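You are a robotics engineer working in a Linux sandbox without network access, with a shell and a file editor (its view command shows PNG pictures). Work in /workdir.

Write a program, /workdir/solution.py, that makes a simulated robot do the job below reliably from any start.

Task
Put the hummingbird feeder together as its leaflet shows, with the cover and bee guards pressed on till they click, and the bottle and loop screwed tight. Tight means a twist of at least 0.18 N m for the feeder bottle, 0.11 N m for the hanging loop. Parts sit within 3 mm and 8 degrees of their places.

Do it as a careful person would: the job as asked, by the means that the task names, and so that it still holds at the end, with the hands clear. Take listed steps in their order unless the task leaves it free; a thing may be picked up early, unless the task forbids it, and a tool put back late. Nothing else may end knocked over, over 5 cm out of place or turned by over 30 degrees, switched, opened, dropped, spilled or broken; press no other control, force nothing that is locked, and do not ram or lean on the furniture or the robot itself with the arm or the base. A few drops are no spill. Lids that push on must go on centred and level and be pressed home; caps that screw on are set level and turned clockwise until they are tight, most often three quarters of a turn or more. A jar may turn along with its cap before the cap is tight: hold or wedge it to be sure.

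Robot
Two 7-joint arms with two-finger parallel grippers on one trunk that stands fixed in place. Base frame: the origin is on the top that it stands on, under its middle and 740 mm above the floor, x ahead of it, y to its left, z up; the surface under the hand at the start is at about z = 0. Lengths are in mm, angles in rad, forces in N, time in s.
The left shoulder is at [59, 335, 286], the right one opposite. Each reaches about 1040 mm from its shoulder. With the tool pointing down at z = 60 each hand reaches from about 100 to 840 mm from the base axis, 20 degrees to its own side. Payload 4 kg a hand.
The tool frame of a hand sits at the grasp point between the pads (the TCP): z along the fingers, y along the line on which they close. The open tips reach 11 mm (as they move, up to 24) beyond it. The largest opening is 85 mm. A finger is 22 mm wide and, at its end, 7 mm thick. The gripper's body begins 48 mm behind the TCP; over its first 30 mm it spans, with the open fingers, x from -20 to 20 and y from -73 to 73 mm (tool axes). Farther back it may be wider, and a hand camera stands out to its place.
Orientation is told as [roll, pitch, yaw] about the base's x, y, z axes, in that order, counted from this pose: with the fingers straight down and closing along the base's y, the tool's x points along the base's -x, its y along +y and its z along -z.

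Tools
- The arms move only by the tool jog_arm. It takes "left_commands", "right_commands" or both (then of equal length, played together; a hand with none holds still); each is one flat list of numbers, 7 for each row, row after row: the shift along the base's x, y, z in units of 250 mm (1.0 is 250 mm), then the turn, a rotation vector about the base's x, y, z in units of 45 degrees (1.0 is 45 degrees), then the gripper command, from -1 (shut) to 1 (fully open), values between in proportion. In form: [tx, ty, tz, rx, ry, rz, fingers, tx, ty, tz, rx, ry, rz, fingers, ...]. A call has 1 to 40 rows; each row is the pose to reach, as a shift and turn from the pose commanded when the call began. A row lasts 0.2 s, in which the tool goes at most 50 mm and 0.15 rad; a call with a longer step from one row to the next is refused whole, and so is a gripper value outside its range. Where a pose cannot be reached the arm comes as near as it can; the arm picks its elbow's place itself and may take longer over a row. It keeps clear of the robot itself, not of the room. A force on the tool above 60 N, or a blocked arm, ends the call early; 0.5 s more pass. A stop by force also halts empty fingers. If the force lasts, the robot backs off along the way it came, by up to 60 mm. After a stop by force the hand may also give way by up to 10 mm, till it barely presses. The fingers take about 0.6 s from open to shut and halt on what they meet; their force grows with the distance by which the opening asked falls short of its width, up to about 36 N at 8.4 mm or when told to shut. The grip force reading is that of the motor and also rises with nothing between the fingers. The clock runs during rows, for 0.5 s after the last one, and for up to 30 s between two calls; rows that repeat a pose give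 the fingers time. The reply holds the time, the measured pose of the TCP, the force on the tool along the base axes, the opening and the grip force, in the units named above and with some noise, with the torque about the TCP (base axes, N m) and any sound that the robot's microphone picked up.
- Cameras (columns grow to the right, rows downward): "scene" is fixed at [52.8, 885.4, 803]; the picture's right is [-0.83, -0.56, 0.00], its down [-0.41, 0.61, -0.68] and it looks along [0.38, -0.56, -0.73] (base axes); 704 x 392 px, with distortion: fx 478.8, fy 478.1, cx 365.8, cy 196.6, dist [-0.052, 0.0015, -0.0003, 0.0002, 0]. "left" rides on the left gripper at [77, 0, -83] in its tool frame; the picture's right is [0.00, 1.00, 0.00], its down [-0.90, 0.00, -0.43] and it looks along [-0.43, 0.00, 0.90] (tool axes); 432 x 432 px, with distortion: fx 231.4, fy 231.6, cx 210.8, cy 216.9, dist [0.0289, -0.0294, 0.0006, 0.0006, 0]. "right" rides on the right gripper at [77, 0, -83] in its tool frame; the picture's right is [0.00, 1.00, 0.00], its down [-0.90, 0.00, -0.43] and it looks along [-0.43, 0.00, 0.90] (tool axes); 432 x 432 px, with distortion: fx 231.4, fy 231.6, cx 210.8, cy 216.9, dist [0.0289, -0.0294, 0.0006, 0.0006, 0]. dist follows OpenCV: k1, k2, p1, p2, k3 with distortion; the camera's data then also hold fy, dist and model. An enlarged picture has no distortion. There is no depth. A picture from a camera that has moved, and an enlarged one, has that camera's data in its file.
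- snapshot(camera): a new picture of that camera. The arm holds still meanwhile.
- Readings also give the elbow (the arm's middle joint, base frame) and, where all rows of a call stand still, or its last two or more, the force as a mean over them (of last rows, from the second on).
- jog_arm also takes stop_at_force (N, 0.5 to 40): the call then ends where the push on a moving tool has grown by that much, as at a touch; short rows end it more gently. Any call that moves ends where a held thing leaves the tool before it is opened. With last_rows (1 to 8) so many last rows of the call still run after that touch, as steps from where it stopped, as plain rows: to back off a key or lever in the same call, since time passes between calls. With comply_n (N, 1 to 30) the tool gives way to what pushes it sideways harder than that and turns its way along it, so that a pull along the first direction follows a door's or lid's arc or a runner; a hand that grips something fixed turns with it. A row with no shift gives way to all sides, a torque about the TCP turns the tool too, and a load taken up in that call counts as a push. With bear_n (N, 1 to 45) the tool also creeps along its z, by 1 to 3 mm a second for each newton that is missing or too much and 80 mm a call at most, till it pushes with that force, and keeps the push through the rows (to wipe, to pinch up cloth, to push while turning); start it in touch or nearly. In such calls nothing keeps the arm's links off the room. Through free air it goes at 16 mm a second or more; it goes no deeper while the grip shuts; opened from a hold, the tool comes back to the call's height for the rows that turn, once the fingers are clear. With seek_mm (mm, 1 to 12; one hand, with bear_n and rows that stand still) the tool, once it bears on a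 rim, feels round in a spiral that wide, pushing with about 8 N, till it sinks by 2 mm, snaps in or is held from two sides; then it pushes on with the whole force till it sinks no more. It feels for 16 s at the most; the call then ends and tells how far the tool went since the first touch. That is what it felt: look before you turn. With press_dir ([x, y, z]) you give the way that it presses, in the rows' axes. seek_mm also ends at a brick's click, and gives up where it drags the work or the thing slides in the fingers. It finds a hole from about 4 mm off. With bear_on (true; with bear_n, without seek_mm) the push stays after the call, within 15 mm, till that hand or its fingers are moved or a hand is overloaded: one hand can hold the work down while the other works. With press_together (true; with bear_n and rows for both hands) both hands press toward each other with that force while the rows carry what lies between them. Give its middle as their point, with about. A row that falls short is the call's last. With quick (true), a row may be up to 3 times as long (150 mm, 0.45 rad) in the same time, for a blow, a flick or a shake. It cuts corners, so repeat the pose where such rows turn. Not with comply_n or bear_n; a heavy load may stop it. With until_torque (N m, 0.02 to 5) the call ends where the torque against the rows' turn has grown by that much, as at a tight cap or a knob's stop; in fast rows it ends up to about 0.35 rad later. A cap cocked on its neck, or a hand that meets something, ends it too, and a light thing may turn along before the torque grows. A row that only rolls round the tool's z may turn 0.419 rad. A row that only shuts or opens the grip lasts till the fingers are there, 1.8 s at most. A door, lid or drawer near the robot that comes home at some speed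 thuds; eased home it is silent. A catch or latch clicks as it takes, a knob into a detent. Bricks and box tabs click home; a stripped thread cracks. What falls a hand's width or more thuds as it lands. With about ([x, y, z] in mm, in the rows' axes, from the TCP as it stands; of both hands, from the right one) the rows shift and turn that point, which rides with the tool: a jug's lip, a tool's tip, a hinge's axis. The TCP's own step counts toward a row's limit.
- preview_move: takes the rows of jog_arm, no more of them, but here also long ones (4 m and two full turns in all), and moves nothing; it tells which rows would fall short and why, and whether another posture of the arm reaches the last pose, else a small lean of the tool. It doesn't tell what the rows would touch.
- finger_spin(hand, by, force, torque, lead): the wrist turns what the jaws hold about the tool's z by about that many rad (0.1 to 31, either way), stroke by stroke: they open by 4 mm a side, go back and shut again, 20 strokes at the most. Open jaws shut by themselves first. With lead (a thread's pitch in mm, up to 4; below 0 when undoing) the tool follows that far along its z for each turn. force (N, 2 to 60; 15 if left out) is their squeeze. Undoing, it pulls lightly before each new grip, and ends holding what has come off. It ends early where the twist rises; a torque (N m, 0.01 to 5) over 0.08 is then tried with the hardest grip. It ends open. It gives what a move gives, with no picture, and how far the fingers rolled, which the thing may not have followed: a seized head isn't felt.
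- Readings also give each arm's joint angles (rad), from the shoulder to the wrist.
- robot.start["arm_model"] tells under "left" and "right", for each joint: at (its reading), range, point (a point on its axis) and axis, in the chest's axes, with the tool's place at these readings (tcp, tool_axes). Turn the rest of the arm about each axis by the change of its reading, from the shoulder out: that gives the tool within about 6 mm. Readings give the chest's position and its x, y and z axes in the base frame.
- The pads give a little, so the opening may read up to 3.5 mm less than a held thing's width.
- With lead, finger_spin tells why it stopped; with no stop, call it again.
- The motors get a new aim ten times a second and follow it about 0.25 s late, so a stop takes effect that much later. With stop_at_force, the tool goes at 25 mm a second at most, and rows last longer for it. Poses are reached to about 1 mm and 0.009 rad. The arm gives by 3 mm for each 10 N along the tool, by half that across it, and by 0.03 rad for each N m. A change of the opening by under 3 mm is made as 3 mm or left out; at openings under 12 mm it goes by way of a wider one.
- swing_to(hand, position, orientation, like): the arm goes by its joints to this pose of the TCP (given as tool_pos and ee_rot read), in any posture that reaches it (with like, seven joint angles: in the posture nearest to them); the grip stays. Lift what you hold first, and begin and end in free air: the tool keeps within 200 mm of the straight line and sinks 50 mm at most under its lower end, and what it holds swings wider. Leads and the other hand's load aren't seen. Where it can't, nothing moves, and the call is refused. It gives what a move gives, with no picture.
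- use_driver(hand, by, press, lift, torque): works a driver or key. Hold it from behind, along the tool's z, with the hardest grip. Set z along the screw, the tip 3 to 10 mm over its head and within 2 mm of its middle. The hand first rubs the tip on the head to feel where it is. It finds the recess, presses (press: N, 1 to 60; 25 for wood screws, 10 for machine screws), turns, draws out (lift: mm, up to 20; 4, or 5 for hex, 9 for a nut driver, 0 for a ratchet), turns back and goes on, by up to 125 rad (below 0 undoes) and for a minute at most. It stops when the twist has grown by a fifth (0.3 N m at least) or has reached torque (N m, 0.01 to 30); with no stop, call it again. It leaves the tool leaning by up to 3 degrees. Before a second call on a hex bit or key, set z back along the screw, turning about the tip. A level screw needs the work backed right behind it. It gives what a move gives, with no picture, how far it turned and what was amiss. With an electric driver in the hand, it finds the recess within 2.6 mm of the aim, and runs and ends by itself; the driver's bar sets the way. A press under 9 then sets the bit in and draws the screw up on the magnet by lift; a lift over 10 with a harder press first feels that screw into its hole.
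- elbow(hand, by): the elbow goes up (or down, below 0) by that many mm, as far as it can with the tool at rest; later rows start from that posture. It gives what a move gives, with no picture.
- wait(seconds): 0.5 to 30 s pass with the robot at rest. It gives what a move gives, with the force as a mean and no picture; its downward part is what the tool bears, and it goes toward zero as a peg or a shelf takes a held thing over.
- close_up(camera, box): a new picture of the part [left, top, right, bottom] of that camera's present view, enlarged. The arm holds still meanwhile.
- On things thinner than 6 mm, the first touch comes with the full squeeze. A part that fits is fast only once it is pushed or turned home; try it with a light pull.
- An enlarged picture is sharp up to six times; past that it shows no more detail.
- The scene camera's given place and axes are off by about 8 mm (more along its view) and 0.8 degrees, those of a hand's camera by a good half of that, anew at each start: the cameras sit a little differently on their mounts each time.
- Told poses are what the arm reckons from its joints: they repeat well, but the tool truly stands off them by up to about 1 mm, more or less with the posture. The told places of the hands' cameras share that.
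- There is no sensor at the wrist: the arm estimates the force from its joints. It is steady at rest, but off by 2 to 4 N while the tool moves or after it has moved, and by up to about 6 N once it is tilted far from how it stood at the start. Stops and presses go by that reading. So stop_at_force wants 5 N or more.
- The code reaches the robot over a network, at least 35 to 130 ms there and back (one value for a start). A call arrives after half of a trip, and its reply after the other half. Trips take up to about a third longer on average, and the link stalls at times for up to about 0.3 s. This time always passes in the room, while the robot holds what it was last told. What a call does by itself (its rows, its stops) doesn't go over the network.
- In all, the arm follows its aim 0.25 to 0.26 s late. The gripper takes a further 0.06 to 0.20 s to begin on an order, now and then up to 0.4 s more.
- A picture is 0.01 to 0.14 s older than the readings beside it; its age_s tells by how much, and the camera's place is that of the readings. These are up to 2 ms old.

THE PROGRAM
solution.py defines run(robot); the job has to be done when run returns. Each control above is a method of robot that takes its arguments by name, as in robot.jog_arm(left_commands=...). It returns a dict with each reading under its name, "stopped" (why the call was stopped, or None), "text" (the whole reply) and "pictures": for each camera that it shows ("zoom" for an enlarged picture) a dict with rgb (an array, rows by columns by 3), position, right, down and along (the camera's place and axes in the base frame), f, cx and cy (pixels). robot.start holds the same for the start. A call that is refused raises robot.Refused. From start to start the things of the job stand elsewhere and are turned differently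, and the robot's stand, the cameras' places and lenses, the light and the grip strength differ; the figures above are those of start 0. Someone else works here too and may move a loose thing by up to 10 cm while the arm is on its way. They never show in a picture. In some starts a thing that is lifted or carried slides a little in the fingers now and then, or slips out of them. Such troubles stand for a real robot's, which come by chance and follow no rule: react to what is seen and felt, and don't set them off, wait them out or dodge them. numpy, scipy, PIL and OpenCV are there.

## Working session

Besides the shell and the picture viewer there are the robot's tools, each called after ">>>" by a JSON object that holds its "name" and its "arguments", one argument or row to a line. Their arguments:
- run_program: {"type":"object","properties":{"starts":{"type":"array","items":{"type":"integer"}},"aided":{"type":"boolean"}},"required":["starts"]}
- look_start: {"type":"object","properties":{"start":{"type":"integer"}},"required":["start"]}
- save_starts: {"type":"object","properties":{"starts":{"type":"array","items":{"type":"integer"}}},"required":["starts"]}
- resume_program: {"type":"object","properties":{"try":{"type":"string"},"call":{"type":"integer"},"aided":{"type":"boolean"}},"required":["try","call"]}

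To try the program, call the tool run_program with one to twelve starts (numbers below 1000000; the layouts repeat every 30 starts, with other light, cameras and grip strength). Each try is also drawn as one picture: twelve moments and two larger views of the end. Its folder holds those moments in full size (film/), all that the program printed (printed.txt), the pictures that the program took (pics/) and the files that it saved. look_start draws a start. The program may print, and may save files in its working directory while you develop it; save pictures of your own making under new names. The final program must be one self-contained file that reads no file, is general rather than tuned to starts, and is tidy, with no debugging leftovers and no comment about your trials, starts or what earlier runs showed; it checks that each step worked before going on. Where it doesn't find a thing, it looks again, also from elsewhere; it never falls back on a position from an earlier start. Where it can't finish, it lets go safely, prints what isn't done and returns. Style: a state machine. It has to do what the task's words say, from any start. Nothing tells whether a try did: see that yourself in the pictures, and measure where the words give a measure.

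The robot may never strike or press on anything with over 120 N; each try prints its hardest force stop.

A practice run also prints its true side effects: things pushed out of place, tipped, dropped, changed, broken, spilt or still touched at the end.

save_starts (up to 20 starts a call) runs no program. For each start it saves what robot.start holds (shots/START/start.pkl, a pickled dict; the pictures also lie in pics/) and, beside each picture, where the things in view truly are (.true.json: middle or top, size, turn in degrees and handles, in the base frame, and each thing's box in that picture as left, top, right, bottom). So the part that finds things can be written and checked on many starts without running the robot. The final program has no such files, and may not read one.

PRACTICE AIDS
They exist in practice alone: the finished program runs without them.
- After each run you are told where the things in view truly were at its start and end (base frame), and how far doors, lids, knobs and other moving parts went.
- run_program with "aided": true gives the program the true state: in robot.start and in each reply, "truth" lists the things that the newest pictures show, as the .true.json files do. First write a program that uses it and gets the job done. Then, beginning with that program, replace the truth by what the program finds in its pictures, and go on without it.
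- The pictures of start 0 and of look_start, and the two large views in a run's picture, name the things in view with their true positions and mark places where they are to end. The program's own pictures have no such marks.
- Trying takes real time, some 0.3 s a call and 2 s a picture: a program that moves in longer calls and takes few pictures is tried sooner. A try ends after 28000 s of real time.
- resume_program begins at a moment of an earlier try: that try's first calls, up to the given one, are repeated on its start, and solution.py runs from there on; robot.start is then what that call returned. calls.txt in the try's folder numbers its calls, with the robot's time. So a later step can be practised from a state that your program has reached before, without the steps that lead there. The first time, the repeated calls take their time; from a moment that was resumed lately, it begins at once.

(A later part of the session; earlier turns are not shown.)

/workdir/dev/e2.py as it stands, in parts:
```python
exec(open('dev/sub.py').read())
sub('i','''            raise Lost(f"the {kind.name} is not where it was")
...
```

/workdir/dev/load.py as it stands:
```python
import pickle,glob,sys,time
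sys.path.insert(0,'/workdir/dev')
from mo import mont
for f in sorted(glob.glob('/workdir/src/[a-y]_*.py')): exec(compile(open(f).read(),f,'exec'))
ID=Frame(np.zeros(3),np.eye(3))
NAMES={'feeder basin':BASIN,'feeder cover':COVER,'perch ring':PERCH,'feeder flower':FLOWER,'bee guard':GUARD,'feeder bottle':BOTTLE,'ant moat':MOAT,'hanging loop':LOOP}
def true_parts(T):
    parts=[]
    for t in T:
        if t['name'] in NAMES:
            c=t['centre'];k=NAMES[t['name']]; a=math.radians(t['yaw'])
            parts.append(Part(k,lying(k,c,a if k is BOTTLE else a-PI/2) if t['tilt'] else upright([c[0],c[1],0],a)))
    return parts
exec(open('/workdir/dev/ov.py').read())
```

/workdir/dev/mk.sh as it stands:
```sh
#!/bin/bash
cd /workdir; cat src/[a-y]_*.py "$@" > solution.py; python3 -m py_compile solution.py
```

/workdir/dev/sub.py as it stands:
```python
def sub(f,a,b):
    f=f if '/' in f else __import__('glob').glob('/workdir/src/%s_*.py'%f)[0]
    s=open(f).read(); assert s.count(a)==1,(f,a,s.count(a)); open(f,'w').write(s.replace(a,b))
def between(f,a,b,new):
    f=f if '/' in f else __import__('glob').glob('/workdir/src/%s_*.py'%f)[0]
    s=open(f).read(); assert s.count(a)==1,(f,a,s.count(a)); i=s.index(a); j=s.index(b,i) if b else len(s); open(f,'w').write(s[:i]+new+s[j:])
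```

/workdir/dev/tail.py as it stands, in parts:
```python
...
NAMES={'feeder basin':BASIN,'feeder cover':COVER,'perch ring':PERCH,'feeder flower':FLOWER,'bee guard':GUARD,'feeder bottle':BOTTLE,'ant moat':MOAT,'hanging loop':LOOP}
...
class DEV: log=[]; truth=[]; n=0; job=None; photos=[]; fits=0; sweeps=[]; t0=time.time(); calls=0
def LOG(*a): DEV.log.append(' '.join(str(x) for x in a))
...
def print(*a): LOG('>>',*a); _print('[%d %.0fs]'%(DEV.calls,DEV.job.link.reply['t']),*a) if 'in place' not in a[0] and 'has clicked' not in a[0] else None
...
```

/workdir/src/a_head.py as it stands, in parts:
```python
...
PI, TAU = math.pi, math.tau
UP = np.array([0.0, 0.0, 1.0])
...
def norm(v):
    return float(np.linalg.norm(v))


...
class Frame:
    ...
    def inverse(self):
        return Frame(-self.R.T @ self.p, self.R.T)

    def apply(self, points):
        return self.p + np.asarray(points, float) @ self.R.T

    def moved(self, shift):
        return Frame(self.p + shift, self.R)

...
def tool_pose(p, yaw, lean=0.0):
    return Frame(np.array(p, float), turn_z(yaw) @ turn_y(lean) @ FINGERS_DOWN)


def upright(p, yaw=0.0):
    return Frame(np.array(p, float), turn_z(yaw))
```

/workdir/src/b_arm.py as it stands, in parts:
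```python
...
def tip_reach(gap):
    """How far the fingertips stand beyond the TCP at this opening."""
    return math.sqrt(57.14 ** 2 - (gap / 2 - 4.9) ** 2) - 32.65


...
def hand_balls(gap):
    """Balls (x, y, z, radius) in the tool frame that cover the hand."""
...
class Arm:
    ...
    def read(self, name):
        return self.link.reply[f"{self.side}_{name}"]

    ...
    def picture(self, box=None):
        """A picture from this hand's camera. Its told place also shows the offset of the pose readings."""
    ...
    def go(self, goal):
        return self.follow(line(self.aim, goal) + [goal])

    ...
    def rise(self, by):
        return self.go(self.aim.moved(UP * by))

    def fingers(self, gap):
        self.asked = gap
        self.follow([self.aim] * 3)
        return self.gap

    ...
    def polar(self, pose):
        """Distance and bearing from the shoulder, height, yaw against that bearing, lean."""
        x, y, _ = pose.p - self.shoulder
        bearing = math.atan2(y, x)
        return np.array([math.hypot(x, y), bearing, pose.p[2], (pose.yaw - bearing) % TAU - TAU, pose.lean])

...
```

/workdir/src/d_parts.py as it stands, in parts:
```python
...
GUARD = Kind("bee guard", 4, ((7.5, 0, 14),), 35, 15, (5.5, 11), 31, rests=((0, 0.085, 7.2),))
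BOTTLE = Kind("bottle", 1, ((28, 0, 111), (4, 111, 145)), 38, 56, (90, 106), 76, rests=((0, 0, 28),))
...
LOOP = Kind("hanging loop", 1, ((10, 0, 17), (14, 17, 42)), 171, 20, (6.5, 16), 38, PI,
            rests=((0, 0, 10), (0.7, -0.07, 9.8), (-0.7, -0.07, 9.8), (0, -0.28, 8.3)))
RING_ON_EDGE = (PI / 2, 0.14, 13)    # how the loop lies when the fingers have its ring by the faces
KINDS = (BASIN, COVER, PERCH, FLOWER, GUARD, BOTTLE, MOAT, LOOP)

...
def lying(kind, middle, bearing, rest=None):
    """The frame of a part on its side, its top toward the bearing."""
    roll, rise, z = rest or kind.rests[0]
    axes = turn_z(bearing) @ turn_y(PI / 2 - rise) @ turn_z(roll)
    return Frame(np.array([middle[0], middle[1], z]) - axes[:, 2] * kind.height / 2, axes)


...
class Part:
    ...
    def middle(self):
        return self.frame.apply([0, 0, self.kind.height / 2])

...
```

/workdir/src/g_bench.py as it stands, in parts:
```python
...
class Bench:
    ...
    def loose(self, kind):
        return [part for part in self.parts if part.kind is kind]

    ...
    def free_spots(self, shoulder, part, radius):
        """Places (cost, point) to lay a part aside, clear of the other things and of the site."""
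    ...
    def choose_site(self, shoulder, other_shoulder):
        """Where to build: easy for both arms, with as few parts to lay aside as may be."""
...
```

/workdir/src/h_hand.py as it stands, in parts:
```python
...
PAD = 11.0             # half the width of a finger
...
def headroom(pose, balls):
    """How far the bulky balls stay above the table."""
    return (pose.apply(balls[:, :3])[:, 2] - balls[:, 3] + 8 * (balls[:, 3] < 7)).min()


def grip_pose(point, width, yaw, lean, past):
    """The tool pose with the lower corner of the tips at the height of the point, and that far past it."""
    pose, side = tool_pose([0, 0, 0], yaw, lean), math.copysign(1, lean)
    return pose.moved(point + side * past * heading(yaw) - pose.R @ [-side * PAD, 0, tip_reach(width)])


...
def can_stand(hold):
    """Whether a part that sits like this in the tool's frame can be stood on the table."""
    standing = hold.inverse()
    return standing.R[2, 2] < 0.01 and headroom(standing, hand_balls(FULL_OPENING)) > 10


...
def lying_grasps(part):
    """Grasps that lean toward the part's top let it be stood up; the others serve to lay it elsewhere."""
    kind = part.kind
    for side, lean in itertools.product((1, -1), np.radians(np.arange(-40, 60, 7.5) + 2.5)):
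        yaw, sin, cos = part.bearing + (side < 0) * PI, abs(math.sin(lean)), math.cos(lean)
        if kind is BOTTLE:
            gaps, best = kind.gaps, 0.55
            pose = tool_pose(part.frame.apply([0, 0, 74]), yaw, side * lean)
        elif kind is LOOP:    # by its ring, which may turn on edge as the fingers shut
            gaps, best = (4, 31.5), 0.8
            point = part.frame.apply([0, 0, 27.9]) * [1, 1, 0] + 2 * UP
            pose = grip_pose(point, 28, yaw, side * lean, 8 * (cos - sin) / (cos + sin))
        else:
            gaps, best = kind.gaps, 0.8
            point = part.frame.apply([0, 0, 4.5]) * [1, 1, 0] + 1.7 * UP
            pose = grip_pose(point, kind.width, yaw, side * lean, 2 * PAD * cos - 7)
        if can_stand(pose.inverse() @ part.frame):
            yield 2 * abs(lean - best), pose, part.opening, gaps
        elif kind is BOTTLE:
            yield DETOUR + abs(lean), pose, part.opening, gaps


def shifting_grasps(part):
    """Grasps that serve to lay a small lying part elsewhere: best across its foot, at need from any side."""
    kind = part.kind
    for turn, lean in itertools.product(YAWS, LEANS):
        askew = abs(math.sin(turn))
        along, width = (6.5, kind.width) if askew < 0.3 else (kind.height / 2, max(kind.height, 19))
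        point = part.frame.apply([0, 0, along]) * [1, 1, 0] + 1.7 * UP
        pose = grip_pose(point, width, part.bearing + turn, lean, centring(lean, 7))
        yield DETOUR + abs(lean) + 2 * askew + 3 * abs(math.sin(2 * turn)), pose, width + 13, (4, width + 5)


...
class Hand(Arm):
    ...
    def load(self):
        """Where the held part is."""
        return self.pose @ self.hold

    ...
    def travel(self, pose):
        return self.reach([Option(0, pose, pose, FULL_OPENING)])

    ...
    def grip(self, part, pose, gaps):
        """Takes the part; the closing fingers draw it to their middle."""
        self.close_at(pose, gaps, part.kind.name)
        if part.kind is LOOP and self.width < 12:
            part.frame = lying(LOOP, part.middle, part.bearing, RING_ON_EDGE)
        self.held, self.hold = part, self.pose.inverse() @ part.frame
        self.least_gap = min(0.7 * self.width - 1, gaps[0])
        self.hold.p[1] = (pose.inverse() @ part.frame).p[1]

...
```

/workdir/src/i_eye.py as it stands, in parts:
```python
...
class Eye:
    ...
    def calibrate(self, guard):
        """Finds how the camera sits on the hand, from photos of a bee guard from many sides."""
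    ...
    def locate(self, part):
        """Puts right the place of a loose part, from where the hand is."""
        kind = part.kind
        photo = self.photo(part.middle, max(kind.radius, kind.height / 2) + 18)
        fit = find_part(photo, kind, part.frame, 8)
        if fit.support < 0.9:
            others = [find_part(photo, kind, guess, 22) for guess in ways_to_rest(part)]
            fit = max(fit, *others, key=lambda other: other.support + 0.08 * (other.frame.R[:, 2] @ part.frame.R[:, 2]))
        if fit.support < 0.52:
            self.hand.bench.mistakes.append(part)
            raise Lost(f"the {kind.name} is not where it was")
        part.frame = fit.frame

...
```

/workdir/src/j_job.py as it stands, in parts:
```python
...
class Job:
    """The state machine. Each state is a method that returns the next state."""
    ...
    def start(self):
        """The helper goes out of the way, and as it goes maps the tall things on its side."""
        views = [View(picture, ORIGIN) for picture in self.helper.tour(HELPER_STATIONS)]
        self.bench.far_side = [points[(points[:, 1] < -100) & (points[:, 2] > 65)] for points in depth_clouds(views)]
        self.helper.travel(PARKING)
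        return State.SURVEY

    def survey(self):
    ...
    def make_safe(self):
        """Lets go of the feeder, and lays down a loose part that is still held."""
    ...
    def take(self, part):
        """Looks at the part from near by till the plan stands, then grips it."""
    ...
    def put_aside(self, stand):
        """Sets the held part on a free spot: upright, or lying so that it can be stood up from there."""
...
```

```bash
cd /workdir; grep -v "fit #\|map \|J \[.*\]$" runs/039_start8/log.txt | cut -c1-170 | grep -v "foot" | head -60; grep -B12 "slipped" runs/039_start8/log.txt | cut -c1-170 | head -16
```

```text
  #2 t1117 r jog 22  [453.1, -39.5, 399.9] F [2.3, -3.4, 1.8] g 84.8 J [ 0.7  0.4  0.1  1.  -0.   1.7  2.6] right hand out of reach, approached as far as the arm can: row
   reached right [ 250. -650.  430.] twist -0.56 lean -0 cost 0.0
== SURVEY None real 1178
== CHOOSE None real 1227
== FETCH hanging loop real 1227
   reached left [ 368. -176.  106.] twist -2.90 lean -0 cost 16.0
>> fetch: the hanging loop is not where it was
== RECOVER hanging loop real 1248
== SURVEY hanging loop real 1248
== CHOOSE hanging loop real 1308
== FETCH hanging loop real 1308
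   reached left [474. 198. 106.] twist -3.62 lean -0 cost 16.0
   located hanging loop [474.7 199.2   9.8] yaw 89 up -0.1 T [475.0, 200.0, 10.0] d=[0.3 0.8 0.2] yaw -3.0 tilt 94 z [-8.0, 27.0]
   reached left [471.9 196.5  25.4] twist -5.19 lean -10 cost 8.6
   reached left [423.2 173.2  28.6] twist -3.01 lean -10 cost 0.2
  #109 t1293 l jog 14 st6 [424.0, 174.0, 25.8] F [-0.3, 0.8, 0.7] g 19.5 J [ 0.4  0.7  0.1  1.8 -0.1  0.7  0. ] STOP14
== CHOOSE hanging loop real 1361
== FETCH hanging loop real 1361
   reached left [420.1 174.7 105.8] twist -2.73 lean -0 cost 16.0
   located hanging loop [418.9 171.7   9.8] yaw 162 up -0.1 T [420.0, 171.0, 10.0] d=[ 1.1 -0.7  0.2] yaw 73.0 tilt 90 z [-7.0, 26.0]
   reached left [432.6 167.2  26. ] twist -3.04 lean -0 cost 4.0
   reached left [430.9 183.8  28.7] twist -2.04 lean 0 cost 0.2
  #124 t1321 l jog 14 st6 [431.6, 183.9, 25.2] F [1.0, -0.2, -1.0] g 19.5 J [ 0.6  0.7  0.3  2.  -0.4  0.5 -0.7] STOP14
== CHOOSE hanging loop real 1394
== FETCH hanging loop real 1394
   reached left [420.1 173.8 105.8] twist -1.95 lean -0 cost 16.0
   located hanging loop [419.2 174.1   9.8] yaw -142 up -0.1 T [420.0, 174.0, 10.0] d=[ 0.8 -0.1  0.2] yaw 131.0 tilt 90 z [-7.0, 26.0]
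   reached left [406.7 164.2  26.6] twist -5.16 lean -45 cost 0.0
  #137 t1346 l jog 15  [407.2, 164.9, 88.8] F [1.7, -0.2, 1.1] g 0.0 J [ 0.9  0.6 -0.   2.2  1.   0.7  0.6] stopped in row 5 (left hand): the held thing left the tool; th
>> fetch: the hanging loop has slipped out of the fingers
== RECOVER hanging loop real 1420
== SURVEY hanging loop real 1423
== CHOOSE hanging loop real 1481
== FETCH hanging loop real 1481
   reached left [448. 148. 106.] twist -2.70 lean -0 cost 16.0
   located hanging loop [449.5 146.4   9.8] yaw -71 up -0.1 T [450.0, 146.0, 10.0] d=[ 0.5 -0.4  0.2] yaw -160.0 tilt 90 z [-7.0, 26.0]
   reached left [444.7 160.1  26. ] twist -3.96 lean -0 cost 4.0
   reached left [406.8 188.4  29. ] twist -4.51 lean 0 cost 0.2
  #192 t1437 l jog 14 st6 [407.0, 188.7, 25.9] F [-0.4, 0.2, 0.1] g 19.5 J [ 0.1  0.7 -0.4  2.1  0.6  0.5  0.8] STOP14
== CHOOSE hanging loop real 1530
== FETCH hanging loop real 1530
   reached left [403.6 174.2 105.8] twist -4.29 lean -0 cost 16.0
   located hanging loop [403.6 172.8   9.8] yaw -102 up -0.1 T [404.0, 173.0, 10.0] d=[0.4 0.2 0.2] yaw 172.0 tilt 94 z [-8.0, 27.0]
   reached left [400.4 157.2  26.6] twist -4.45 lean -45 cost 0.0
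   reached left [409.8 206.4  38.9] twist -4.72 lean 49 cost 0.0
  #208 t1469 l jog 14 st6 [410.4, 206.7, 38.0] F [-3.0, 0.7, 0.1] g 19.5 J [-0.4  1.  -0.3  1.9 -0.6  0.9  2.6] STOP13
== CHOOSE hanging loop real 1573
== FETCH hanging loop real 1573
   reached left [404.  190.   30.8] twist -3.80 lean -0 cost 0.0
   located hanging loop [406.7 194.9  21. ] yaw 9 up 1.0 T [407.0, 195.0, 21.0] d=[0.3 0.1 0. ] yaw 99.0 tilt 0 z [0.0, 43.0]
   reached left [406.7 194.9  30.8] twist -4.17 lean -0 cost 2.0
   located hanging loop [406.6 194.8  21. ] yaw 8 up 1.0 T [407.0, 195.0, 21.0] d=[0.4 0.2 0. ] yaw 99.0 tilt 0 z [0.0, 43.0]
   reached left [406.6 194.8  30.8] twist -4.20 lean -0 cost 0.0
== MOUNT hanging loop real 1586
   reached left [530.9  63.  201.4] twist -0.81 lean 0 cost 0.0
   feeder [530.9  63.4   0. ] yaw -91.0 T [532.0, 63.0, 34.0] d=[ 1.1 -0.4  0.5] yaw 89.0 tilt 0 z [17.0, 50.0]
   held T [539.0, 34.0, 221.0] d=[0.9 0.1 0.5] yaw -65.0 tilt 0 z [200.0, 242.0]
  #228 t1498 l jog 9 st6 [531.8, 63.3, 206.9] F [-0.3, 0.9, 3.1] g 19.5 J [ 0.7  0.6  0.3  1.3 -0.2  1.2 -2.2] STOP9
== SCREW hanging loop real 1607
== TIGHTEN hanging loop real 1839
   fit #130.68 lying sup 0.55 len 92 reach 22 [419.6 174.   10. ] bearing -140 rise 0.00 roll 0.00
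   fit #130.69 lying sup 0.67 len 104 reach 22 [419.2 174.1   9.8] bearing -141 rise -0.07 roll 0.64
   fit #130.70 lying sup 0.56 len 84 reach 22 [419.8 173.4   9.8] bearing -138 rise -0.07 roll -0.64
   fit #130.71 lying sup 0.52 len 77 reach 22 [420.4 173.    8.3] bearing -134 rise -0.28 roll 0.00
   fit #130.88 sup 0.48 len 43 reach 22 [428.7 181.7   0. ] moved [8.6 7.9 0. ] yaw 102.5 doubt 0.11 0.12 0.011 0.1s
   located hanging loop [419.2 174.1   9.8] yaw -142 up -0.1 T [420.0, 174.0, 10.0] d=[ 0.8 -0.1  0.2] yaw 131.0 tilt 90 z [-7.0, 26.0]
  #132 t1338 l jog 30  [371.8, 136.3, 71.7] F [3.4, -0.6, 1.5] g 44.5 J [ 1.2  0.7 -0.   2.2  1.1  0.9  0.3]
   reached left [406.7 164.2  26.6] twist -5.16 lean -45 cost 0.0
  #133 t1339 l jog 2  [384.2, 146.2, 56.3] F [2.9, 0.2, 2.8] g 44.5 J [1.1 0.8 0.  2.2 1.2 0.8 0.2]
  #134 t1342 l jog 14 st8 [407.2, 164.2, 26.8] F [3.3, -0.8, 2.3] g 44.5 J [1.1 0.9 0.1 2.2 1.3 0.8 0.1]
  #135 t1344 l jog 3  [407.1, 164.3, 26.7] F [3.1, -0.7, 2.2] g 6.0 J [1.1 0.9 0.1 2.2 1.3 0.8 0.1]
  #137 t1346 l jog 15  [407.2, 164.9, 88.8] F [1.7, -0.2, 1.1] g 0.0 J [ 0.9  0.6 -0.   2.2  1.   0.7  0.6] stopped in row 5 (left hand): the held thing left the tool; th
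>> fetch: the hanging loop has slipped out of the fingers
```

```bash
cd /workdir; sed -n 1,12p runs/039_start8/log.txt | cut -c1-420; cat > dev/e3.py <<'EOF'
exec(open('dev/sub.py').read())
between('h','''    kind = part.kind
    for side, lean in itertools.product((1, -1)''','''        if can_stand(pose.inv''','''    kind = part.kind
    gaps = (kind.gaps[0], 31.5) if kind is LOOP else kind.gaps    # its ring is wider than its nut
    for side, lean in itertools.product((1, -1), np.radians(np.arange(-40, 60, 7.5) + 2.5)):
        yaw = part.bearing + (side < 0) * PI
        if kind is BOTTLE:
            best, pose = 0.55, tool_pose(part.frame.apply([0, 0, 74]), yaw, side * lean)
        else:    # the tips reach about as far as its foot
            foot = part.frame.apply([0, 0, 4.5 if kind is LOOP else -2.5]) * [1, 1, 0] + 1.7 * UP
            best, pose = 0.8, grip_pose(foot, kind.width, yaw, side * lean, 2 * PAD * math.cos(lean))
''')
sub('h','''        if part.kind is LOOP and self.width < 12:
            part.frame = lying(LOOP, part.middle, part.bearing, RING_ON_EDGE)
''','')
sub('d','''RING_ON_EDGE = (PI / 2, 0.14, 13)    # how the loop lies when the fingers have its ring by the faces
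''','')
sub('h','width + 13, (4, width + 5)','width + 13, (kind.gaps[0] - 2, width + 5)')
EOF
python dev/e3.py; cat > dev/tail_loop.py <<'EOF'
def chaos(job):
    h,b=job.hand,job.bench
    job.start(); job.survey(); job.calibrate(); b.choose_site(h.shoulder,job.helper.shoulder)
    rng=np.random.default_rng(int(abs(b.site[0]+b.site[1])))
    def truth(part):
        h.picture()
        c=[t for t in DEV.truth if NAMES.get(t['name']) is part.kind]
        return min(c,key=lambda t:norm(np.subtract(t['centre'],part.middle)),default=None)
    loop=b.loose(LOOP)[0]; guard=min(b.loose(GUARD),key=lambda p:norm(p.middle[:2]-[390,300]))
    def stand_up(part):
        steps=[]
        for _ in range(5):
            try:
                job.take(part); was=part.stands; steps.append('%s g%.0f l%.0f'%('S' if was else 'L%.2f/%.2f'%(part.frame.R[2,1],part.frame.R[2,2]),h.width,math.degrees(h.pose.lean)))
                if was: print(part.kind.name,steps); return True
                job.put_aside(can_stand(h.hold))
            except Trouble as e:
                steps.append(str(e)[-25:]); job.make_safe(); h.rise(60); t=truth(part)
                if t: part.frame=lying(part.kind,t['centre'],math.radians(t['yaw']-90))
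        print(part.kind.name,'FAILED',steps)
    for k in range(9):
        part=loop if k<7 else guard
        LOG('== TEST',k)
        if not stand_up(part): continue
        spots=b.free_spots(h.shoulder,part,45)
        if not spots: print('no spot'); break
        h.travel(tool_pose(spots[0][1]+UP*75,h.polar(upright(spots[0][1]))[1]-PI+rng.uniform(-1,1)))
        h.go(tool_pose(h.aim.p,h.aim.yaw,rng.uniform(0.5,0.8))); h.go(h.aim.moved(-UP*15))
        part.frame=h.load; h.held=None; h.fingers(45); h.go(tool_pose(h.aim.p+UP*110,h.aim.yaw)); t=truth(part)
        if t: part.frame=lying(part.kind,np.add(t['centre'],rng.uniform(-5,5,3)),math.radians(t['yaw']-90)+rng.uniform(-.3,.3))
Job.run=chaos
EOF
dev/mk.sh dev/tail.py dev/tail_loop.py
```

```text
  #1 t1113 r jog 2  [249.3, -650.2, 399.8] F [0.9, 1.1, 1.3] g 85.3 J [-0.4  0.2  0.8  1.4 -0.1  1.6  2.7]
  #2 t1117 r jog 22  [453.1, -39.5, 399.9] F [2.3, -3.4, 1.8] g 84.8 J [ 0.7  0.4  0.1  1.  -0.   1.7  2.6] right hand out of reach, approached as far as the arm can: row 20 (row 20: the arm would meet the other arm; short by 38.0 mm and 0.07 rad)
  #4 t1118 r jog 2  [435.1, -64.1, 399.9] F [0.2, 0.6, -0.1] g 85.3 J [ 0.7  0.4  0.1  1.1 -0.   1.7  2.6]
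  #6 t1120 r jog 4  [516.9, -126.3, 399.9] F [0.0, -0.1, 0.9] g 85.3 J [ 0.5  0.5  0.2  1.  -0.1  1.7  2.6]
  #8 t1121 r jog 4  [507.6, -226.6, 400.1] F [0.0, 0.8, 0.7] g 85.3 J [ 0.4  0.4  0.2  1.1 -0.1  1.7  2.6]
  #10 t1123 r jog 4  [559.5, -312.6, 400.1] F [0.3, 0.9, 0.0] g 85.3 J [ 0.2  0.5  0.3  1.  -0.1  1.7  2.6]
  #12 t1124 r jog 4  [513.2, -401.2, 400.0] F [-1.0, 0.3, 0.0] g 85.3 J [ 0.1  0.4  0.4  1.1 -0.1  1.7  2.7]
  #14 t1126 r jog 4  [529.6, -500.7, 400.1] F [-0.6, -0.7, 1.6] g 85.3 J [-0.1  0.5  0.4  1.  -0.2  1.7  2.7]
  #16 t1127 r jog 4  [453.4, -566.5, 400.3] F [0.7, 1.0, 1.0] g 85.3 J [-0.2  0.4  0.5  1.1 -0.2  1.7  2.7]
  #19 t1137 r jog 9  [248.8, -649.4, 429.9] F [1.0, 0.8, 0.5] g 85.3 J [-0.5  0.1  0.7  1.3 -0.1  1.7  2.7]
   reached right [ 250. -650.  430.] twist -0.56 lean -0 cost 0.0
== SURVEY None real 1178
```

>>> {"name": "run_program", "arguments": {
  "starts": [5,7,12],
  "aided": true
}}

```text
start 5: the program ran to its end; ended at 1087 s after 695 calls; force stops 0; side effects: none; picture: runs/040_start5/film.png
truly, at the start (base frame, mm): feeder basin middle [295.0, 261.0, 12.0], turned -78.0 degrees; perch ring middle [247.0, 73.0, 12.0], turned -97.0 degrees; feeder flower middle [459.0, -31.0, 5.0], turned 158.0 degrees; feeder flower middle [259.0, 381.0, 5.0], turned 153.0 degrees; feeder flower middle [536.0, 74.0, 5.0], turned 146.0 degrees; feeder flower middle [459.0, 234.0, 5.0], turned 133.0 degrees; ant moat middle [411.0, 344.0, 11.0], turned -114.0 degrees; feeder cover middle [158.0, 469.0, 17.0], turned 3.0 degrees; bee guard middle [389.0, 438.0, 7.0], turned 140.0 degrees; bee guard middle [148.0, 310.0, 7.0], turned -53.0 degrees; bee guard middle [466.0, 19.0, 7.0], turned -82.0 degrees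; bee guard middle [226.0, -38.0, 7.0], turned -174.0 degrees; feeder bottle middle [477.0, 476.0, 28.0], turned 100.0 degrees; hanging loop middle [488.0, 138.0, 10.0], turned 119.0 degrees; sealing ring middle [385.0, -120.0, 5.0], turned -90.0 degrees; feeder leaflet middle [635.0, 348.0, 133.0], turned -91.0 degrees
truly, at the end (base frame, mm): feeder basin middle [295.0, 261.0, 12.0], turned -78.0 degrees; perch ring middle [247.0, 73.0, 12.0], turned -97.0 degrees; feeder flower middle [459.0, -31.0, 5.0], turned 158.0 degrees; feeder flower middle [259.0, 381.0, 5.0], turned 153.0 degrees; feeder flower middle [536.0, 74.0, 5.0], turned 146.0 degrees; feeder flower middle [459.0, 234.0, 5.0], turned 133.0 degrees; ant moat middle [411.0, 344.0, 11.0], turned -114.0 degrees; feeder cover middle [158.0, 469.0, 17.0], turned 3.0 degrees; bee guard middle [357.0, 516.0, 7.0], turned 84.0 degrees; bee guard middle [148.0, 310.0, 7.0], turned -53.0 degrees; bee guard middle [466.0, 19.0, 7.0], turned -82.0 degrees; bee guard middle [226.0, -38.0, 7.0], turned -174.0 degrees; feeder bottle middle [477.0, 476.0, 28.0], turned 100.0 degrees; hanging loop middle [385.0, 14.0, 8.0], turned 25.0 degrees; feeder leaflet middle [635.0, 348.0, 133.0], turned -91.0 degrees
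truly, parts that move: spinner crank turns from 0 (shut) to 360 (open) degrees: 0 at the start, 0 to 0 on the way, 0 at the end
[212 316s] hanging loop ['L0.00/0.00 g28 l10', 'L0.00/-0.28 g20 l0', 'L0.00/-0.28 g20 l60', 'o clear pose within reach', 'L0.00/-0.28 g20 l60', 'S g20 l0']
[292 450s] hanging loop ['L0.00/0.00 g20 l-0', 'L0.00/-0.28 g20 l0', 'L0.00/-0.28 g20 l60', 'S g20 l-0']
[326 508s] hanging loop ['L0.00/-0.28 g20 l60', 'S g20 l-0']
[360 564s] hanging loop ['L0.00/-0.28 g20 l61', 'S g20 l0']
[477 747s] hanging loop ['L0.00/0.00 g25 l45', 'lipped out of the fingers', 'L0.00/-0.28 g20 l0', 'L0.00/-0.28 g20 l60', 'o clear pose within reach', 'L0.64/-0.07 g20 l-45', 'S g20 l-0']
[526 834s] hanging loop ['L-0.64/-0.07 g20 l-0', 'L-0.64/-0.07 g20 l-45', 'S g20 l-0']
[625 977s] hanging loop ['L0.00/-0.28 g20 l0', 'L0.00/-0.28 g25 l60', 'o clear pose within reach', 'L0.00/-0.28 g20 l60', 'S g20 l-0']
[640 998s] bee guard ['S g15 l0']
[688 1072s] bee guard ['L0.00/0.08 g15 l-10', 'L0.00/0.08 g15 l-45', 'S g15 l0']

start 7: the program ran to its end; ended at 787 s after 492 calls; force stops 0; side effects: none; picture: runs/040_start7/film.png
truly, at the start (base frame, mm): feeder basin middle [335.0, 245.0, 12.0], turned -59.0 degrees; perch ring middle [208.0, 26.0, 12.0], turned -31.0 degrees; feeder flower middle [483.0, 110.0, 5.0], turned 58.0 degrees; feeder flower middle [369.0, 410.0, 5.0], turned -95.0 degrees; feeder flower middle [527.0, -73.0, 5.0], turned -176.0 degrees; feeder flower middle [474.0, 42.0, 5.0], turned -36.0 degrees; ant moat middle [466.0, 374.0, 11.0], turned 75.0 degrees; feeder cover middle [193.0, 453.0, 17.0], turned 49.0 degrees; bee guard middle [185.0, 169.0, 7.0], turned -94.0 degrees; bee guard middle [498.0, 443.0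, 7.0], turned 20.0 degrees; bee guard middle [539.0, 103.0, 7.0], turned -147.0 degrees; bee guard middle [539.0, 6.0, 7.0], turned -71.0 degrees; feeder bottle middle [398.0, 518.0, 28.0], turned -41.0 degrees; hanging loop middle [487.0, 266.0, 10.0], turned 105.0 degrees; feeder leaflet middle [634.0, 360.0, 133.0], turned -90.0 degrees; sealing ring middle [385.0, -120.0, 5.0], turned -90.0 degrees
truly, at the end (base frame, mm): feeder basin middle [335.0, 245.0, 12.0], turned -59.0 degrees; perch ring middle [208.0, 26.0, 12.0], turned -31.0 degrees; feeder flower middle [483.0, 110.0, 5.0], turned 58.0 degrees; feeder flower middle [369.0, 410.0, 5.0], turned -95.0 degrees; feeder flower middle [527.0, -73.0, 5.0], turned -176.0 degrees; feeder flower middle [474.0, 42.0, 5.0], turned -36.0 degrees; ant moat middle [466.0, 374.0, 11.0], turned 75.0 degrees; feeder cover middle [193.0, 453.0, 17.0], turned 49.0 degrees; bee guard middle [185.0, 169.0, 7.0], turned -94.0 degrees; bee guard middle [498.0, 443.0, 7.0], turned 20.0 degrees; bee guard middle [539.0, 103.0, 7.0], turned -147.0 degrees; bee guard middle [539.0, 6.0, 7.0], turned -71.0 degrees; feeder bottle middle [454.0, 479.0, 28.0], turned -131.0 degrees; hanging loop middle [404.0, 14.0, 8.0], turned 7.0 degrees; feeder leaflet middle [634.0, 360.0, 133.0], turned -90.0 degrees
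truly, parts that move: spinner crank turns from 0 (shut) to 360 (open) degrees: 0 at the start, 0 to 0 on the way, 0 at the end
[145 242s] hanging loop ['L0.00/0.00 g20 l0', 'L0.00/-0.28 g20 l60', 'S g20 l-0']
[191 326s] hanging loop ['L-0.64/-0.07 g20 l0', 'L-0.64/-0.07 g20 l-45', 'S g20 l-0']
[237 412s] hanging loop ['L0.64/-0.07 g20 l-0', 'L0.64/-0.07 g20 l-45', 'S g20 l0']
[336 560s] hanging loop ['L0.00/-0.28 g20 l-0', 'L0.00/-0.28 g20 l60', 'o clear pose within reach', 'L0.00/-0.28 g20 l60', 'S g20 l-0']
[370 624s] hanging loop ['L0.00/-0.28 g20 l60', 'S g20 l0']
[401 676s] hanging loop ['L0.64/-0.07 g20 l-45', 'S g20 l-0']
[433 733s] hanging loop ['L0.64/-0.07 g20 l-37', 'S g20 l-0']
[467 770s] bee guard FAILED ['guard is not where it was', 'guard is not where it was', 'guard is not where it was', 'guard is not where it was', 'guard is not where it was']
[492 787s] bee guard FAILED ['guard is not where it was', 'guard is not where it was', 'guard is not where it was', 'guard is not where it was', 'guard is not where it was']

start 12: the program ran to its end; ended at 819 s after 493 calls; force stops 0; side effects: none; picture: runs/040_start12/film.png
truly, at the start (base frame, mm): feeder basin middle [310.0, 202.0, 12.0], turned -87.0 degrees; perch ring middle [160.0, 36.0, 12.0], turned -165.0 degrees; feeder flower middle [406.0, 123.0, 5.0], turned -4.0 degrees; feeder flower middle [376.0, 385.0, 5.0], turned -97.0 degrees; feeder flower middle [513.0, -93.0, 5.0], turned -163.0 degrees; feeder flower middle [130.0, 218.0, 5.0], turned 126.0 degrees; ant moat middle [314.0, 533.0, 11.0], turned -58.0 degrees; feeder cover middle [261.0, 399.0, 17.0], turned 12.0 degrees; bee guard middle [465.0, 273.0, 7.0], turned 95.0 degrees; bee guard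 middle [473.0, 211.0, 7.0], turned 113.0 degrees; bee guard middle [347.0, 293.0, 7.0], turned -122.0 degrees; bee guard middle [505.0, 157.0, 7.0], turned 144.0 degrees; feeder bottle middle [440.0, 519.0, 28.0], turned -133.0 degrees; hanging loop middle [169.0, 283.0, 10.0], turned 90.0 degrees; sealing ring middle [385.0, -120.0, 5.0], turned -90.0 degrees; feeder leaflet middle [634.0, 360.0, 133.0], turned -90.0 degrees
truly, at the end (base frame, mm): feeder basin middle [310.0, 202.0, 12.0], turned -87.0 degrees; perch ring middle [160.0, 36.0, 12.0], turned -165.0 degrees; feeder flower middle [406.0, 123.0, 5.0], turned -4.0 degrees; feeder flower middle [376.0, 385.0, 5.0], turned -97.0 degrees; feeder flower middle [513.0, -93.0, 5.0], turned -163.0 degrees; feeder flower middle [130.0, 218.0, 5.0], turned 126.0 degrees; ant moat middle [314.0, 533.0, 11.0], turned -58.0 degrees; feeder cover middle [261.0, 399.0, 17.0], turned 12.0 degrees; bee guard middle [465.0, 273.0, 7.0], turned 95.0 degrees; bee guard middle [473.0, 211.0, 7.0], turned 113.0 degrees; bee guard middle [471.0, 370.0, 7.0], turned -41.0 degrees; bee guard middle [505.0, 157.0, 7.0], turned 144.0 degrees; feeder bottle middle [440.0, 519.0, 28.0], turned -133.0 degrees; hanging loop middle [321.0, 5.0, 10.0], turned -179.0 degrees; feeder leaflet middle [634.0, 360.0, 133.0], turned -90.0 degrees
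truly, parts that move: spinner crank turns from 0 (shut) to 360 (open) degrees: 0 at the start, 0 to 0 on the way, 0 at the end
[127 200s] hanging loop ['L0.00/0.00 g28 l-37', 'S g20 l-0']
[177 284s] hanging loop ['L0.00/-0.28 g20 l0', 'L0.00/-0.28 g20 l60', 'S g20 l0']
[242 384s] hanging loop ['L0.00/-0.28 g20 l0', 'L0.00/-0.28 g20 l60', 'S g20 l-0']
[290 468s] hanging loop ['L0.00/-0.28 g20 l0', 'L0.00/-0.28 g20 l60', 'S g20 l0']
[338 553s] hanging loop ['L0.00/-0.28 g20 l-0', 'L0.00/-0.28 g20 l60', 'S g20 l0']
[387 636s] hanging loop ['L0.00/-0.28 g20 l-0', 'L0.00/-0.28 g20 l60', 'S g20 l0']
[438 737s] hanging loop ['L0.00/-0.28 g20 l-0', 'L0.00/-0.28 g20 l60', 'S g20 l0']
[453 757s] bee guard ['S g15 l0']
[485 806s] bee guard ['L0.00/0.08 g15 l-45', 'S g15 l-0']
```

```bash
cd /workdir; grep "map bee" runs/040_start7/log.txt; grep -A22 "== TEST 7" runs/040_start7/log.txt | cut -c1-150 | head -24; grep -c preview runs/040_start{5,7,12}/log.txt; grep preview runs/040_start5/log.txt | cut -c1-250 | head -16
```

```text
   map bee guard [534.  96.   7.] 
   map bee guard [186. 176.   7.] 
   map bee guard [532.   2.   7.] 
   map bee guard [498. 436.   7.] 
   map bee guard [184. 168.   7.] 
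   map bee guard [498. 444.   7.] 
   map bee guard [538.   6.   7.] 
   map bee guard [538. 104.   7.] 
== TEST 7
  #443 t752 l jog 34  [498.4, 444.6, 87.1] F [0.0, -0.4, 2.8] g 30.8 J [ 0.3  0.8  0.9  1.8 -0.7  0.9 -2. ]
  #444 t754 l elb 0  [498.8, 444.7, 87.6] F [-0.8, -2.2, 0.1] g 30.8 J [-0.   0.6  0.3  1.8 -0.3  0.8 -2.4]
   reached left [498.  444.   29.9] twist -0.52 lean -0 cost 0.0
   fit #445.317 sup 0.23 len 15 reach 8 [497.1 442.9   0. ] moved [-0.9 -1.1  0. ] yaw -0.0 doubt 0.18 0.09 0.000 0.0s
   fit #445.323 sup 0.23 len 15 reach 22 [497.1 442.8   0. ] moved [-0.9 -1.2  0. ] yaw -0.0 doubt 0.18 0.09 0.000 0.0s
   fit #445.324 sup 0.19 len 16 reach 22 [500.1 441.1  14. ] moved [ 2.1 -2.9  0. ] yaw -0.0 doubt 0.14 0.12 0.000 0.0s
  #446 t756 l jog 3  [498.2, 444.1, 147.8] F [0.1, -1.3, -0.3] g 30.8 J [ 0.   0.5  0.4  1.7 -0.2  0.9 -2.4]
  #449 t758 l jog 8  [498.4, 443.3, 88.4] F [-0.9, -0.1, 2.1] g 60.0 J [-0.1  0.6  0.2  1.8 -0.2  0.7 -1.9]
   reached left [498.  443.   89.2] twist -1.04 lean -0 cost 16.0
   fit #450.325 lying sup 0.19 len 10 reach 8 [496.8 443.6   7.2] bearing -60 rise 0.08 roll 0.00
   fit #450.331 sup 0.26 len 17 reach 22 [497.  442.9   0. ] moved [-1.  -0.1  0. ] yaw -0.0 doubt 0.09 0.15 0.000 0.0s
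   fit #450.332 sup 0.16 len 14 reach 22 [499.3 438.9  14. ] moved [ 1.3 -4.1  0. ] yaw -0.0 doubt 0.14 0.15 0.000 0.0s
  #451 t760 l jog 3  [498.5, 443.3, 149.4] F [0.6, -2.0, -0.7] g 60.0 J [-0.1  0.5  0.3  1.7 -0.2  0.9 -2. ]
  #454 t761 l jog 3  [498.9, 444.0, 89.3] F [-0.3, 0.0, 2.4] g 60.0 J [-0.1  0.6  0.2  1.8 -0.2  0.8 -1.9]
   reached left [498.  443.   89.2] twist -1.04 lean -0 cost 16.0
   fit #455.333 lying sup 0.19 len 10 reach 8 [497.  443.6   7.2] bearing -63 rise 0.08 roll 0.00
   fit #455.339 sup 0.26 len 17 reach 22 [497.1 442.8   0. ] moved [-0.9 -0.2  0. ] yaw -0.0 doubt 0.09 0.15 0.000 0.0s
   fit #455.340 sup 0.17 len 14 reach 22 [499.4 438.6  14. ] moved [ 1.4 -4.4  0. ] yaw -0.0 doubt 0.13 0.13 0.000 0.0s
  #456 t764 l jog 3  [498.7, 443.3, 149.2] F [0.6, -0.8, 0.8] g 60.0 J [-0.1  0.5  0.3  1.7 -0.2  0.9 -2. ]
  #459 t765 l jog 3  [499.2, 442.8, 89.1] F [-0.7, -1.0, 1.0] g 60.0 J [-0.1  0.6  0.2  1.8 -0.2  0.8 -1.9]
   reached left [498.  443.   89.2] twist -1.04 lean -0 cost 16.0
   fit #460.341 lying sup 0.20 len 11 reach 8 [496.9 443.2   7.2] bearing -50 rise 0.08 roll 0.00
runs/040_start5/log.txt:6
runs/040_start7/log.txt:2
runs/040_start12/log.txt:0
  #154 preview left hand would fall short: row 8, 9, 10, 11, 12, 13, 14, 15, 16, 17, 18, 19, 20 (row 8: the arm would meet the robot's body; short by 4.0 mm and 0.07 rad; another posture of the arm reaches the last pose)
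  #155 preview left hand would fall short: row 10, 11, 12, 13, 14, 15, 16, 17, 18, 19, 20 (row 10: the arm would meet the robot's body; short by 42.0 mm and 0.052 rad; another posture of the arm reaches the last pose)
  #424 preview left hand would fall short: row 8, 9, 10, 11, 12, 13, 14, 15, 16, 17, 18, 19, 20 (row 8: the arm would meet the robot's body; short by 3.0 mm and 0.052 rad; another posture of the arm reaches the last pose)
  #438 preview left hand would fall short: row 19, 20, 21, 22, 23, 24, 25, 26, 27, 28, 29, 30, 31, 32, 33 (row 19: joint 6, 7 at its end (1 is at the shoulder); short by 5.0 mm and 0.175 rad; another posture of the arm reaches the last pose)
  #571 preview left hand would fall short: row 7, 8, 9, 10, 11, 12, 13, 14, 15, 16, 17, 18, 19 (row 7: the arm would meet the robot's body; short by 4.0 mm and 0.07 rad; another posture of the arm reaches the last pose)
  #572 preview left hand would fall short: row 9, 10, 11, 12, 13, 14, 15, 16, 17, 18, 19 (row 9: the arm would meet the robot's body; short by 43.0 mm and 0.035 rad; another posture of the arm reaches the last pose)
```

```bash
cd /workdir; cat > dev/t22.py <<'EOF'
exec(open('/workdir/dev/rb.py').read())
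for rest in LOOP.rests[::3]:
  p=Part(LOOP,lying(LOOP,(400,200),0.3,rest))
  for side in (1,-1):
    for lean in np.radians([30,37.5,45,52.5,60,67.5]):
        foot = p.frame.apply([0, 0, 4.5]) * [1, 1, 0] + 1.7 * UP
        pose=grip_pose(foot, 20, p.bearing+(side<0)*PI, side * lean, 2 * PAD * math.cos(lean))
        st=(pose.inverse()@p.frame).inverse()
        print(rest,side,round(math.degrees(lean)),'pick head %.1f'%headroom(pose,hand_balls(44)),'stand lean %.0f head %.1f / %.1f'%(math.degrees(st.lean),headroom(st,hand_balls(85)),headroom(st,hand_balls(44))), 'tipz %.1f'%min(st.apply([[x,0,tip_reach(20)] for x in(-11,11)])[:,2]))
EOF
python dev/t22.py
```

```text
(0, 0, 10) 1 30 pick head 13.2 stand lean -60 head -18.9 / -18.9 tipz 4.5
(0, 0, 10) 1 38 pick head 13.2 stand lean -53 head -0.8 / -0.8 tipz 4.5
(0, 0, 10) 1 45 pick head 13.0 stand lean -45 head 16.9 / 15.8 tipz 4.5
(0, 0, 10) 1 53 pick head 12.8 stand lean -38 head 25.1 / 16.0 tipz 4.5
(0, 0, 10) 1 60 pick head 9.5 stand lean -30 head 26.0 / 16.0 tipz 4.5
(0, 0, 10) 1 68 pick head -6.1 stand lean -23 head 26.6 / 15.9 tipz 4.5
(0, 0, 10) -1 30 pick head 13.2 stand lean 60 head 12.3 / 12.3 tipz 4.5
(0, 0, 10) -1 38 pick head 13.2 stand lean 53 head 22.6 / 15.6 tipz 4.5
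(0, 0, 10) -1 45 pick head 13.0 stand lean 45 head 24.0 / 15.8 tipz 4.5
(0, 0, 10) -1 53 pick head -3.6 stand lean 38 head 25.1 / 16.0 tipz 4.5
(0, 0, 10) -1 60 pick head -21.7 stand lean 30 head 26.0 / 16.0 tipz 4.5
(0, 0, 10) -1 68 pick head -39.6 stand lean 23 head 26.6 / 15.9 tipz 4.5
(0, -0.28, 8.3) 1 30 pick head 13.2 stand lean -76 head -56.8 / -56.8 tipz 4.5
(0, -0.28, 8.3) 1 38 pick head 13.2 stand lean -69 head -39.9 / -39.9 tipz 3.9
(0, -0.28, 8.3) 1 45 pick head 13.0 stand lean -61 head -22.6 / -22.6 tipz 3.3
(0, -0.28, 8.3) 1 53 pick head 12.8 stand lean -54 head -5.1 / -5.1 tipz 2.8
(0, -0.28, 8.3) 1 60 pick head 9.5 stand lean -46 head 12.3 / 12.3 tipz 2.3
(0, -0.28, 8.3) 1 68 pick head -6.1 stand lean -39 head 22.4 / 13.5 tipz 2.0
(0, -0.28, 8.3) -1 30 pick head 13.2 stand lean 76 head -21.4 / -21.4 tipz 4.5
(0, -0.28, 8.3) -1 38 pick head 13.2 stand lean 69 head -6.2 / -6.2 tipz 3.9
(0, -0.28, 8.3) -1 45 pick head 13.0 stand lean 61 head 8.9 / 8.9 tipz 3.3
(0, -0.28, 8.3) -1 53 pick head -3.6 stand lean 54 head 20.6 / 13.8 tipz 2.8
(0, -0.28, 8.3) -1 60 pick head -21.7 stand lean 46 head 21.6 / 13.6 tipz 2.3
(0, -0.28, 8.3) -1 68 pick head -39.6 stand lean 39 head 22.4 / 13.5 tipz 2.0
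```

```bash
cd /workdir; grep -B7 -A12 "#154 prev" runs/040_start5/log.txt | grep -v "fit #" | cut -c1-170; grep -B5 -A6 preview runs/040_start7/log.txt | grep -v "fit #" | cut -c1-200| head -14; python - <<'EOF'
import cv2,numpy as np
f=['040_start7/fit_0445_317','040_start7/fit_0450_331']
ims=[cv2.imread('/workdir/runs/%s.jpg'%n) for n in f]
import pickle
D=pickle.load(open('/workdir/runs/040_start7/data.pkl','rb'))
for p in D['photos']:
    if p['call'] in (445,450): ims.append(cv2.resize(np.ascontiguousarray(p['pic']['rgb'][...,::-1]),(432,432))); print(p['pic']['rgb'].shape,p['pic']['rgb'][200:230:10,200:260:10].tolist())
print(D['gains'])
cv2.imwrite('/workdir/dev/a.png',np.hstack(ims))
EOF
```

```text
  #147 REFUSED swing_to it found no way there; nothing moved
  #148 REFUSED swing_to it found no way there; nothing moved
  #149 REFUSED swing_to it found no way there; nothing moved
  #150 REFUSED swing_to it found no way there; nothing moved
  #151 REFUSED swing_to it found no way there; nothing moved
  #152 REFUSED swing_to it found no way there; nothing moved
  #153 REFUSED swing_to it found no way there; nothing moved
  #154 preview left hand would fall short: row 8, 9, 10, 11, 12, 13, 14, 15, 16, 17, 18, 19, 20 (row 8: the arm would meet the robot's body; short by 4.0 mm and 0.07 rad;
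  #155 preview left hand would fall short: row 10, 11, 12, 13, 14, 15, 16, 17, 18, 19, 20 (row 10: the arm would meet the robot's body; short by 42.0 mm and 0.052 rad; an
  #156 t235 l jog 1  [340.1, 44.4, 419.2] F [1.3, 0.7, -1.6] g 20.1 J [ 1.4  0.3  0.9  1.3  3.  -1.7 -1.7]
  #157 REFUSED swing_to it found no way there; nothing moved
  #158 REFUSED swing_to it found no way there; nothing moved
  #159 REFUSED swing_to it found no way there; nothing moved
  #160 REFUSED swing_to it found no way there; nothing moved
  #161 REFUSED swing_to it found no way there; nothing moved
  #162 REFUSED swing_to it found no way there; nothing moved
  #163 REFUSED swing_to it found no way there; nothing moved
  #164 REFUSED swing_to it found no way there; nothing moved
  #165 REFUSED swing_to it found no way there; nothing moved
  #166 REFUSED swing_to it found no way there; nothing moved
  #277 REFUSED swing_to it found no way there; nothing moved
  #278 REFUSED swing_to it found no way there; nothing moved
  #279 REFUSED swing_to it found no way there; nothing moved
  #280 REFUSED swing_to it found no way there; nothing moved
  #281 REFUSED swing_to it found no way there; nothing moved
  #282 preview left hand would fall short: row 7, 8, 9, 10, 11, 12, 13, 14, 15, 16, 17, 18, 19 (row 7: the arm would meet the robot's body; short by 4.0 mm and 0.07 rad; another posture of the arm rea
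  #283 preview left hand would fall short: row 9, 10, 11, 12, 13, 14, 15, 16, 17, 18, 19 (row 9: the arm would meet the robot's body; short by 43.0 mm and 0.017 rad; another posture of the arm reaches
  #284 t479 l jog 2  [326.3, 32.3, 419.2] F [-0.1, -1.1, 0.0] g 19.8 J [ 1.2  0.2  0.6  1.3  3.  -1.7 -1.7]
  #285 REFUSED swing_to it found no way there; nothing moved
  #286 REFUSED swing_to it found no way there; nothing moved
  #287 REFUSED swing_to it found no way there; nothing moved
  #288 REFUSED swing_to it found no way there; nothing moved
  #289 REFUSED swing_to it found no way there; nothing moved
(432, 432, 3) [[[119, 31, 26], [119, 34, 29], [118, 36, 30], [117, 37, 31], [114, 33, 28], [113, 32, 26]], [[117, 38, 31], [116, 32, 25], [123, 42, 37], [122, 45, 40], [122, 46, 41], [119, 43, 39]], [[70, 24, 21], [74, 20, 15], [118, 39, 32], [124, 50, 45], [131, 64, 59], [130, 67, 62]]]
(432, 432, 3) [[[152, 55, 49], [152, 57, 50], [152, 58, 52], [152, 56, 49], [153, 55, 47], [153, 50, 43]], [[169, 90, 84], [172, 95, 88], [169, 91, 85], [168, 82, 77], [163, 69, 64], [159, 58, 51]], [[203, 145, 136], [198, 133, 125], [173, 90, 83], [161, 58, 50], [166, 62, 52], [160, 70, 54]]]
[0.9873737  0.97819316 1.0361111 ]
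```

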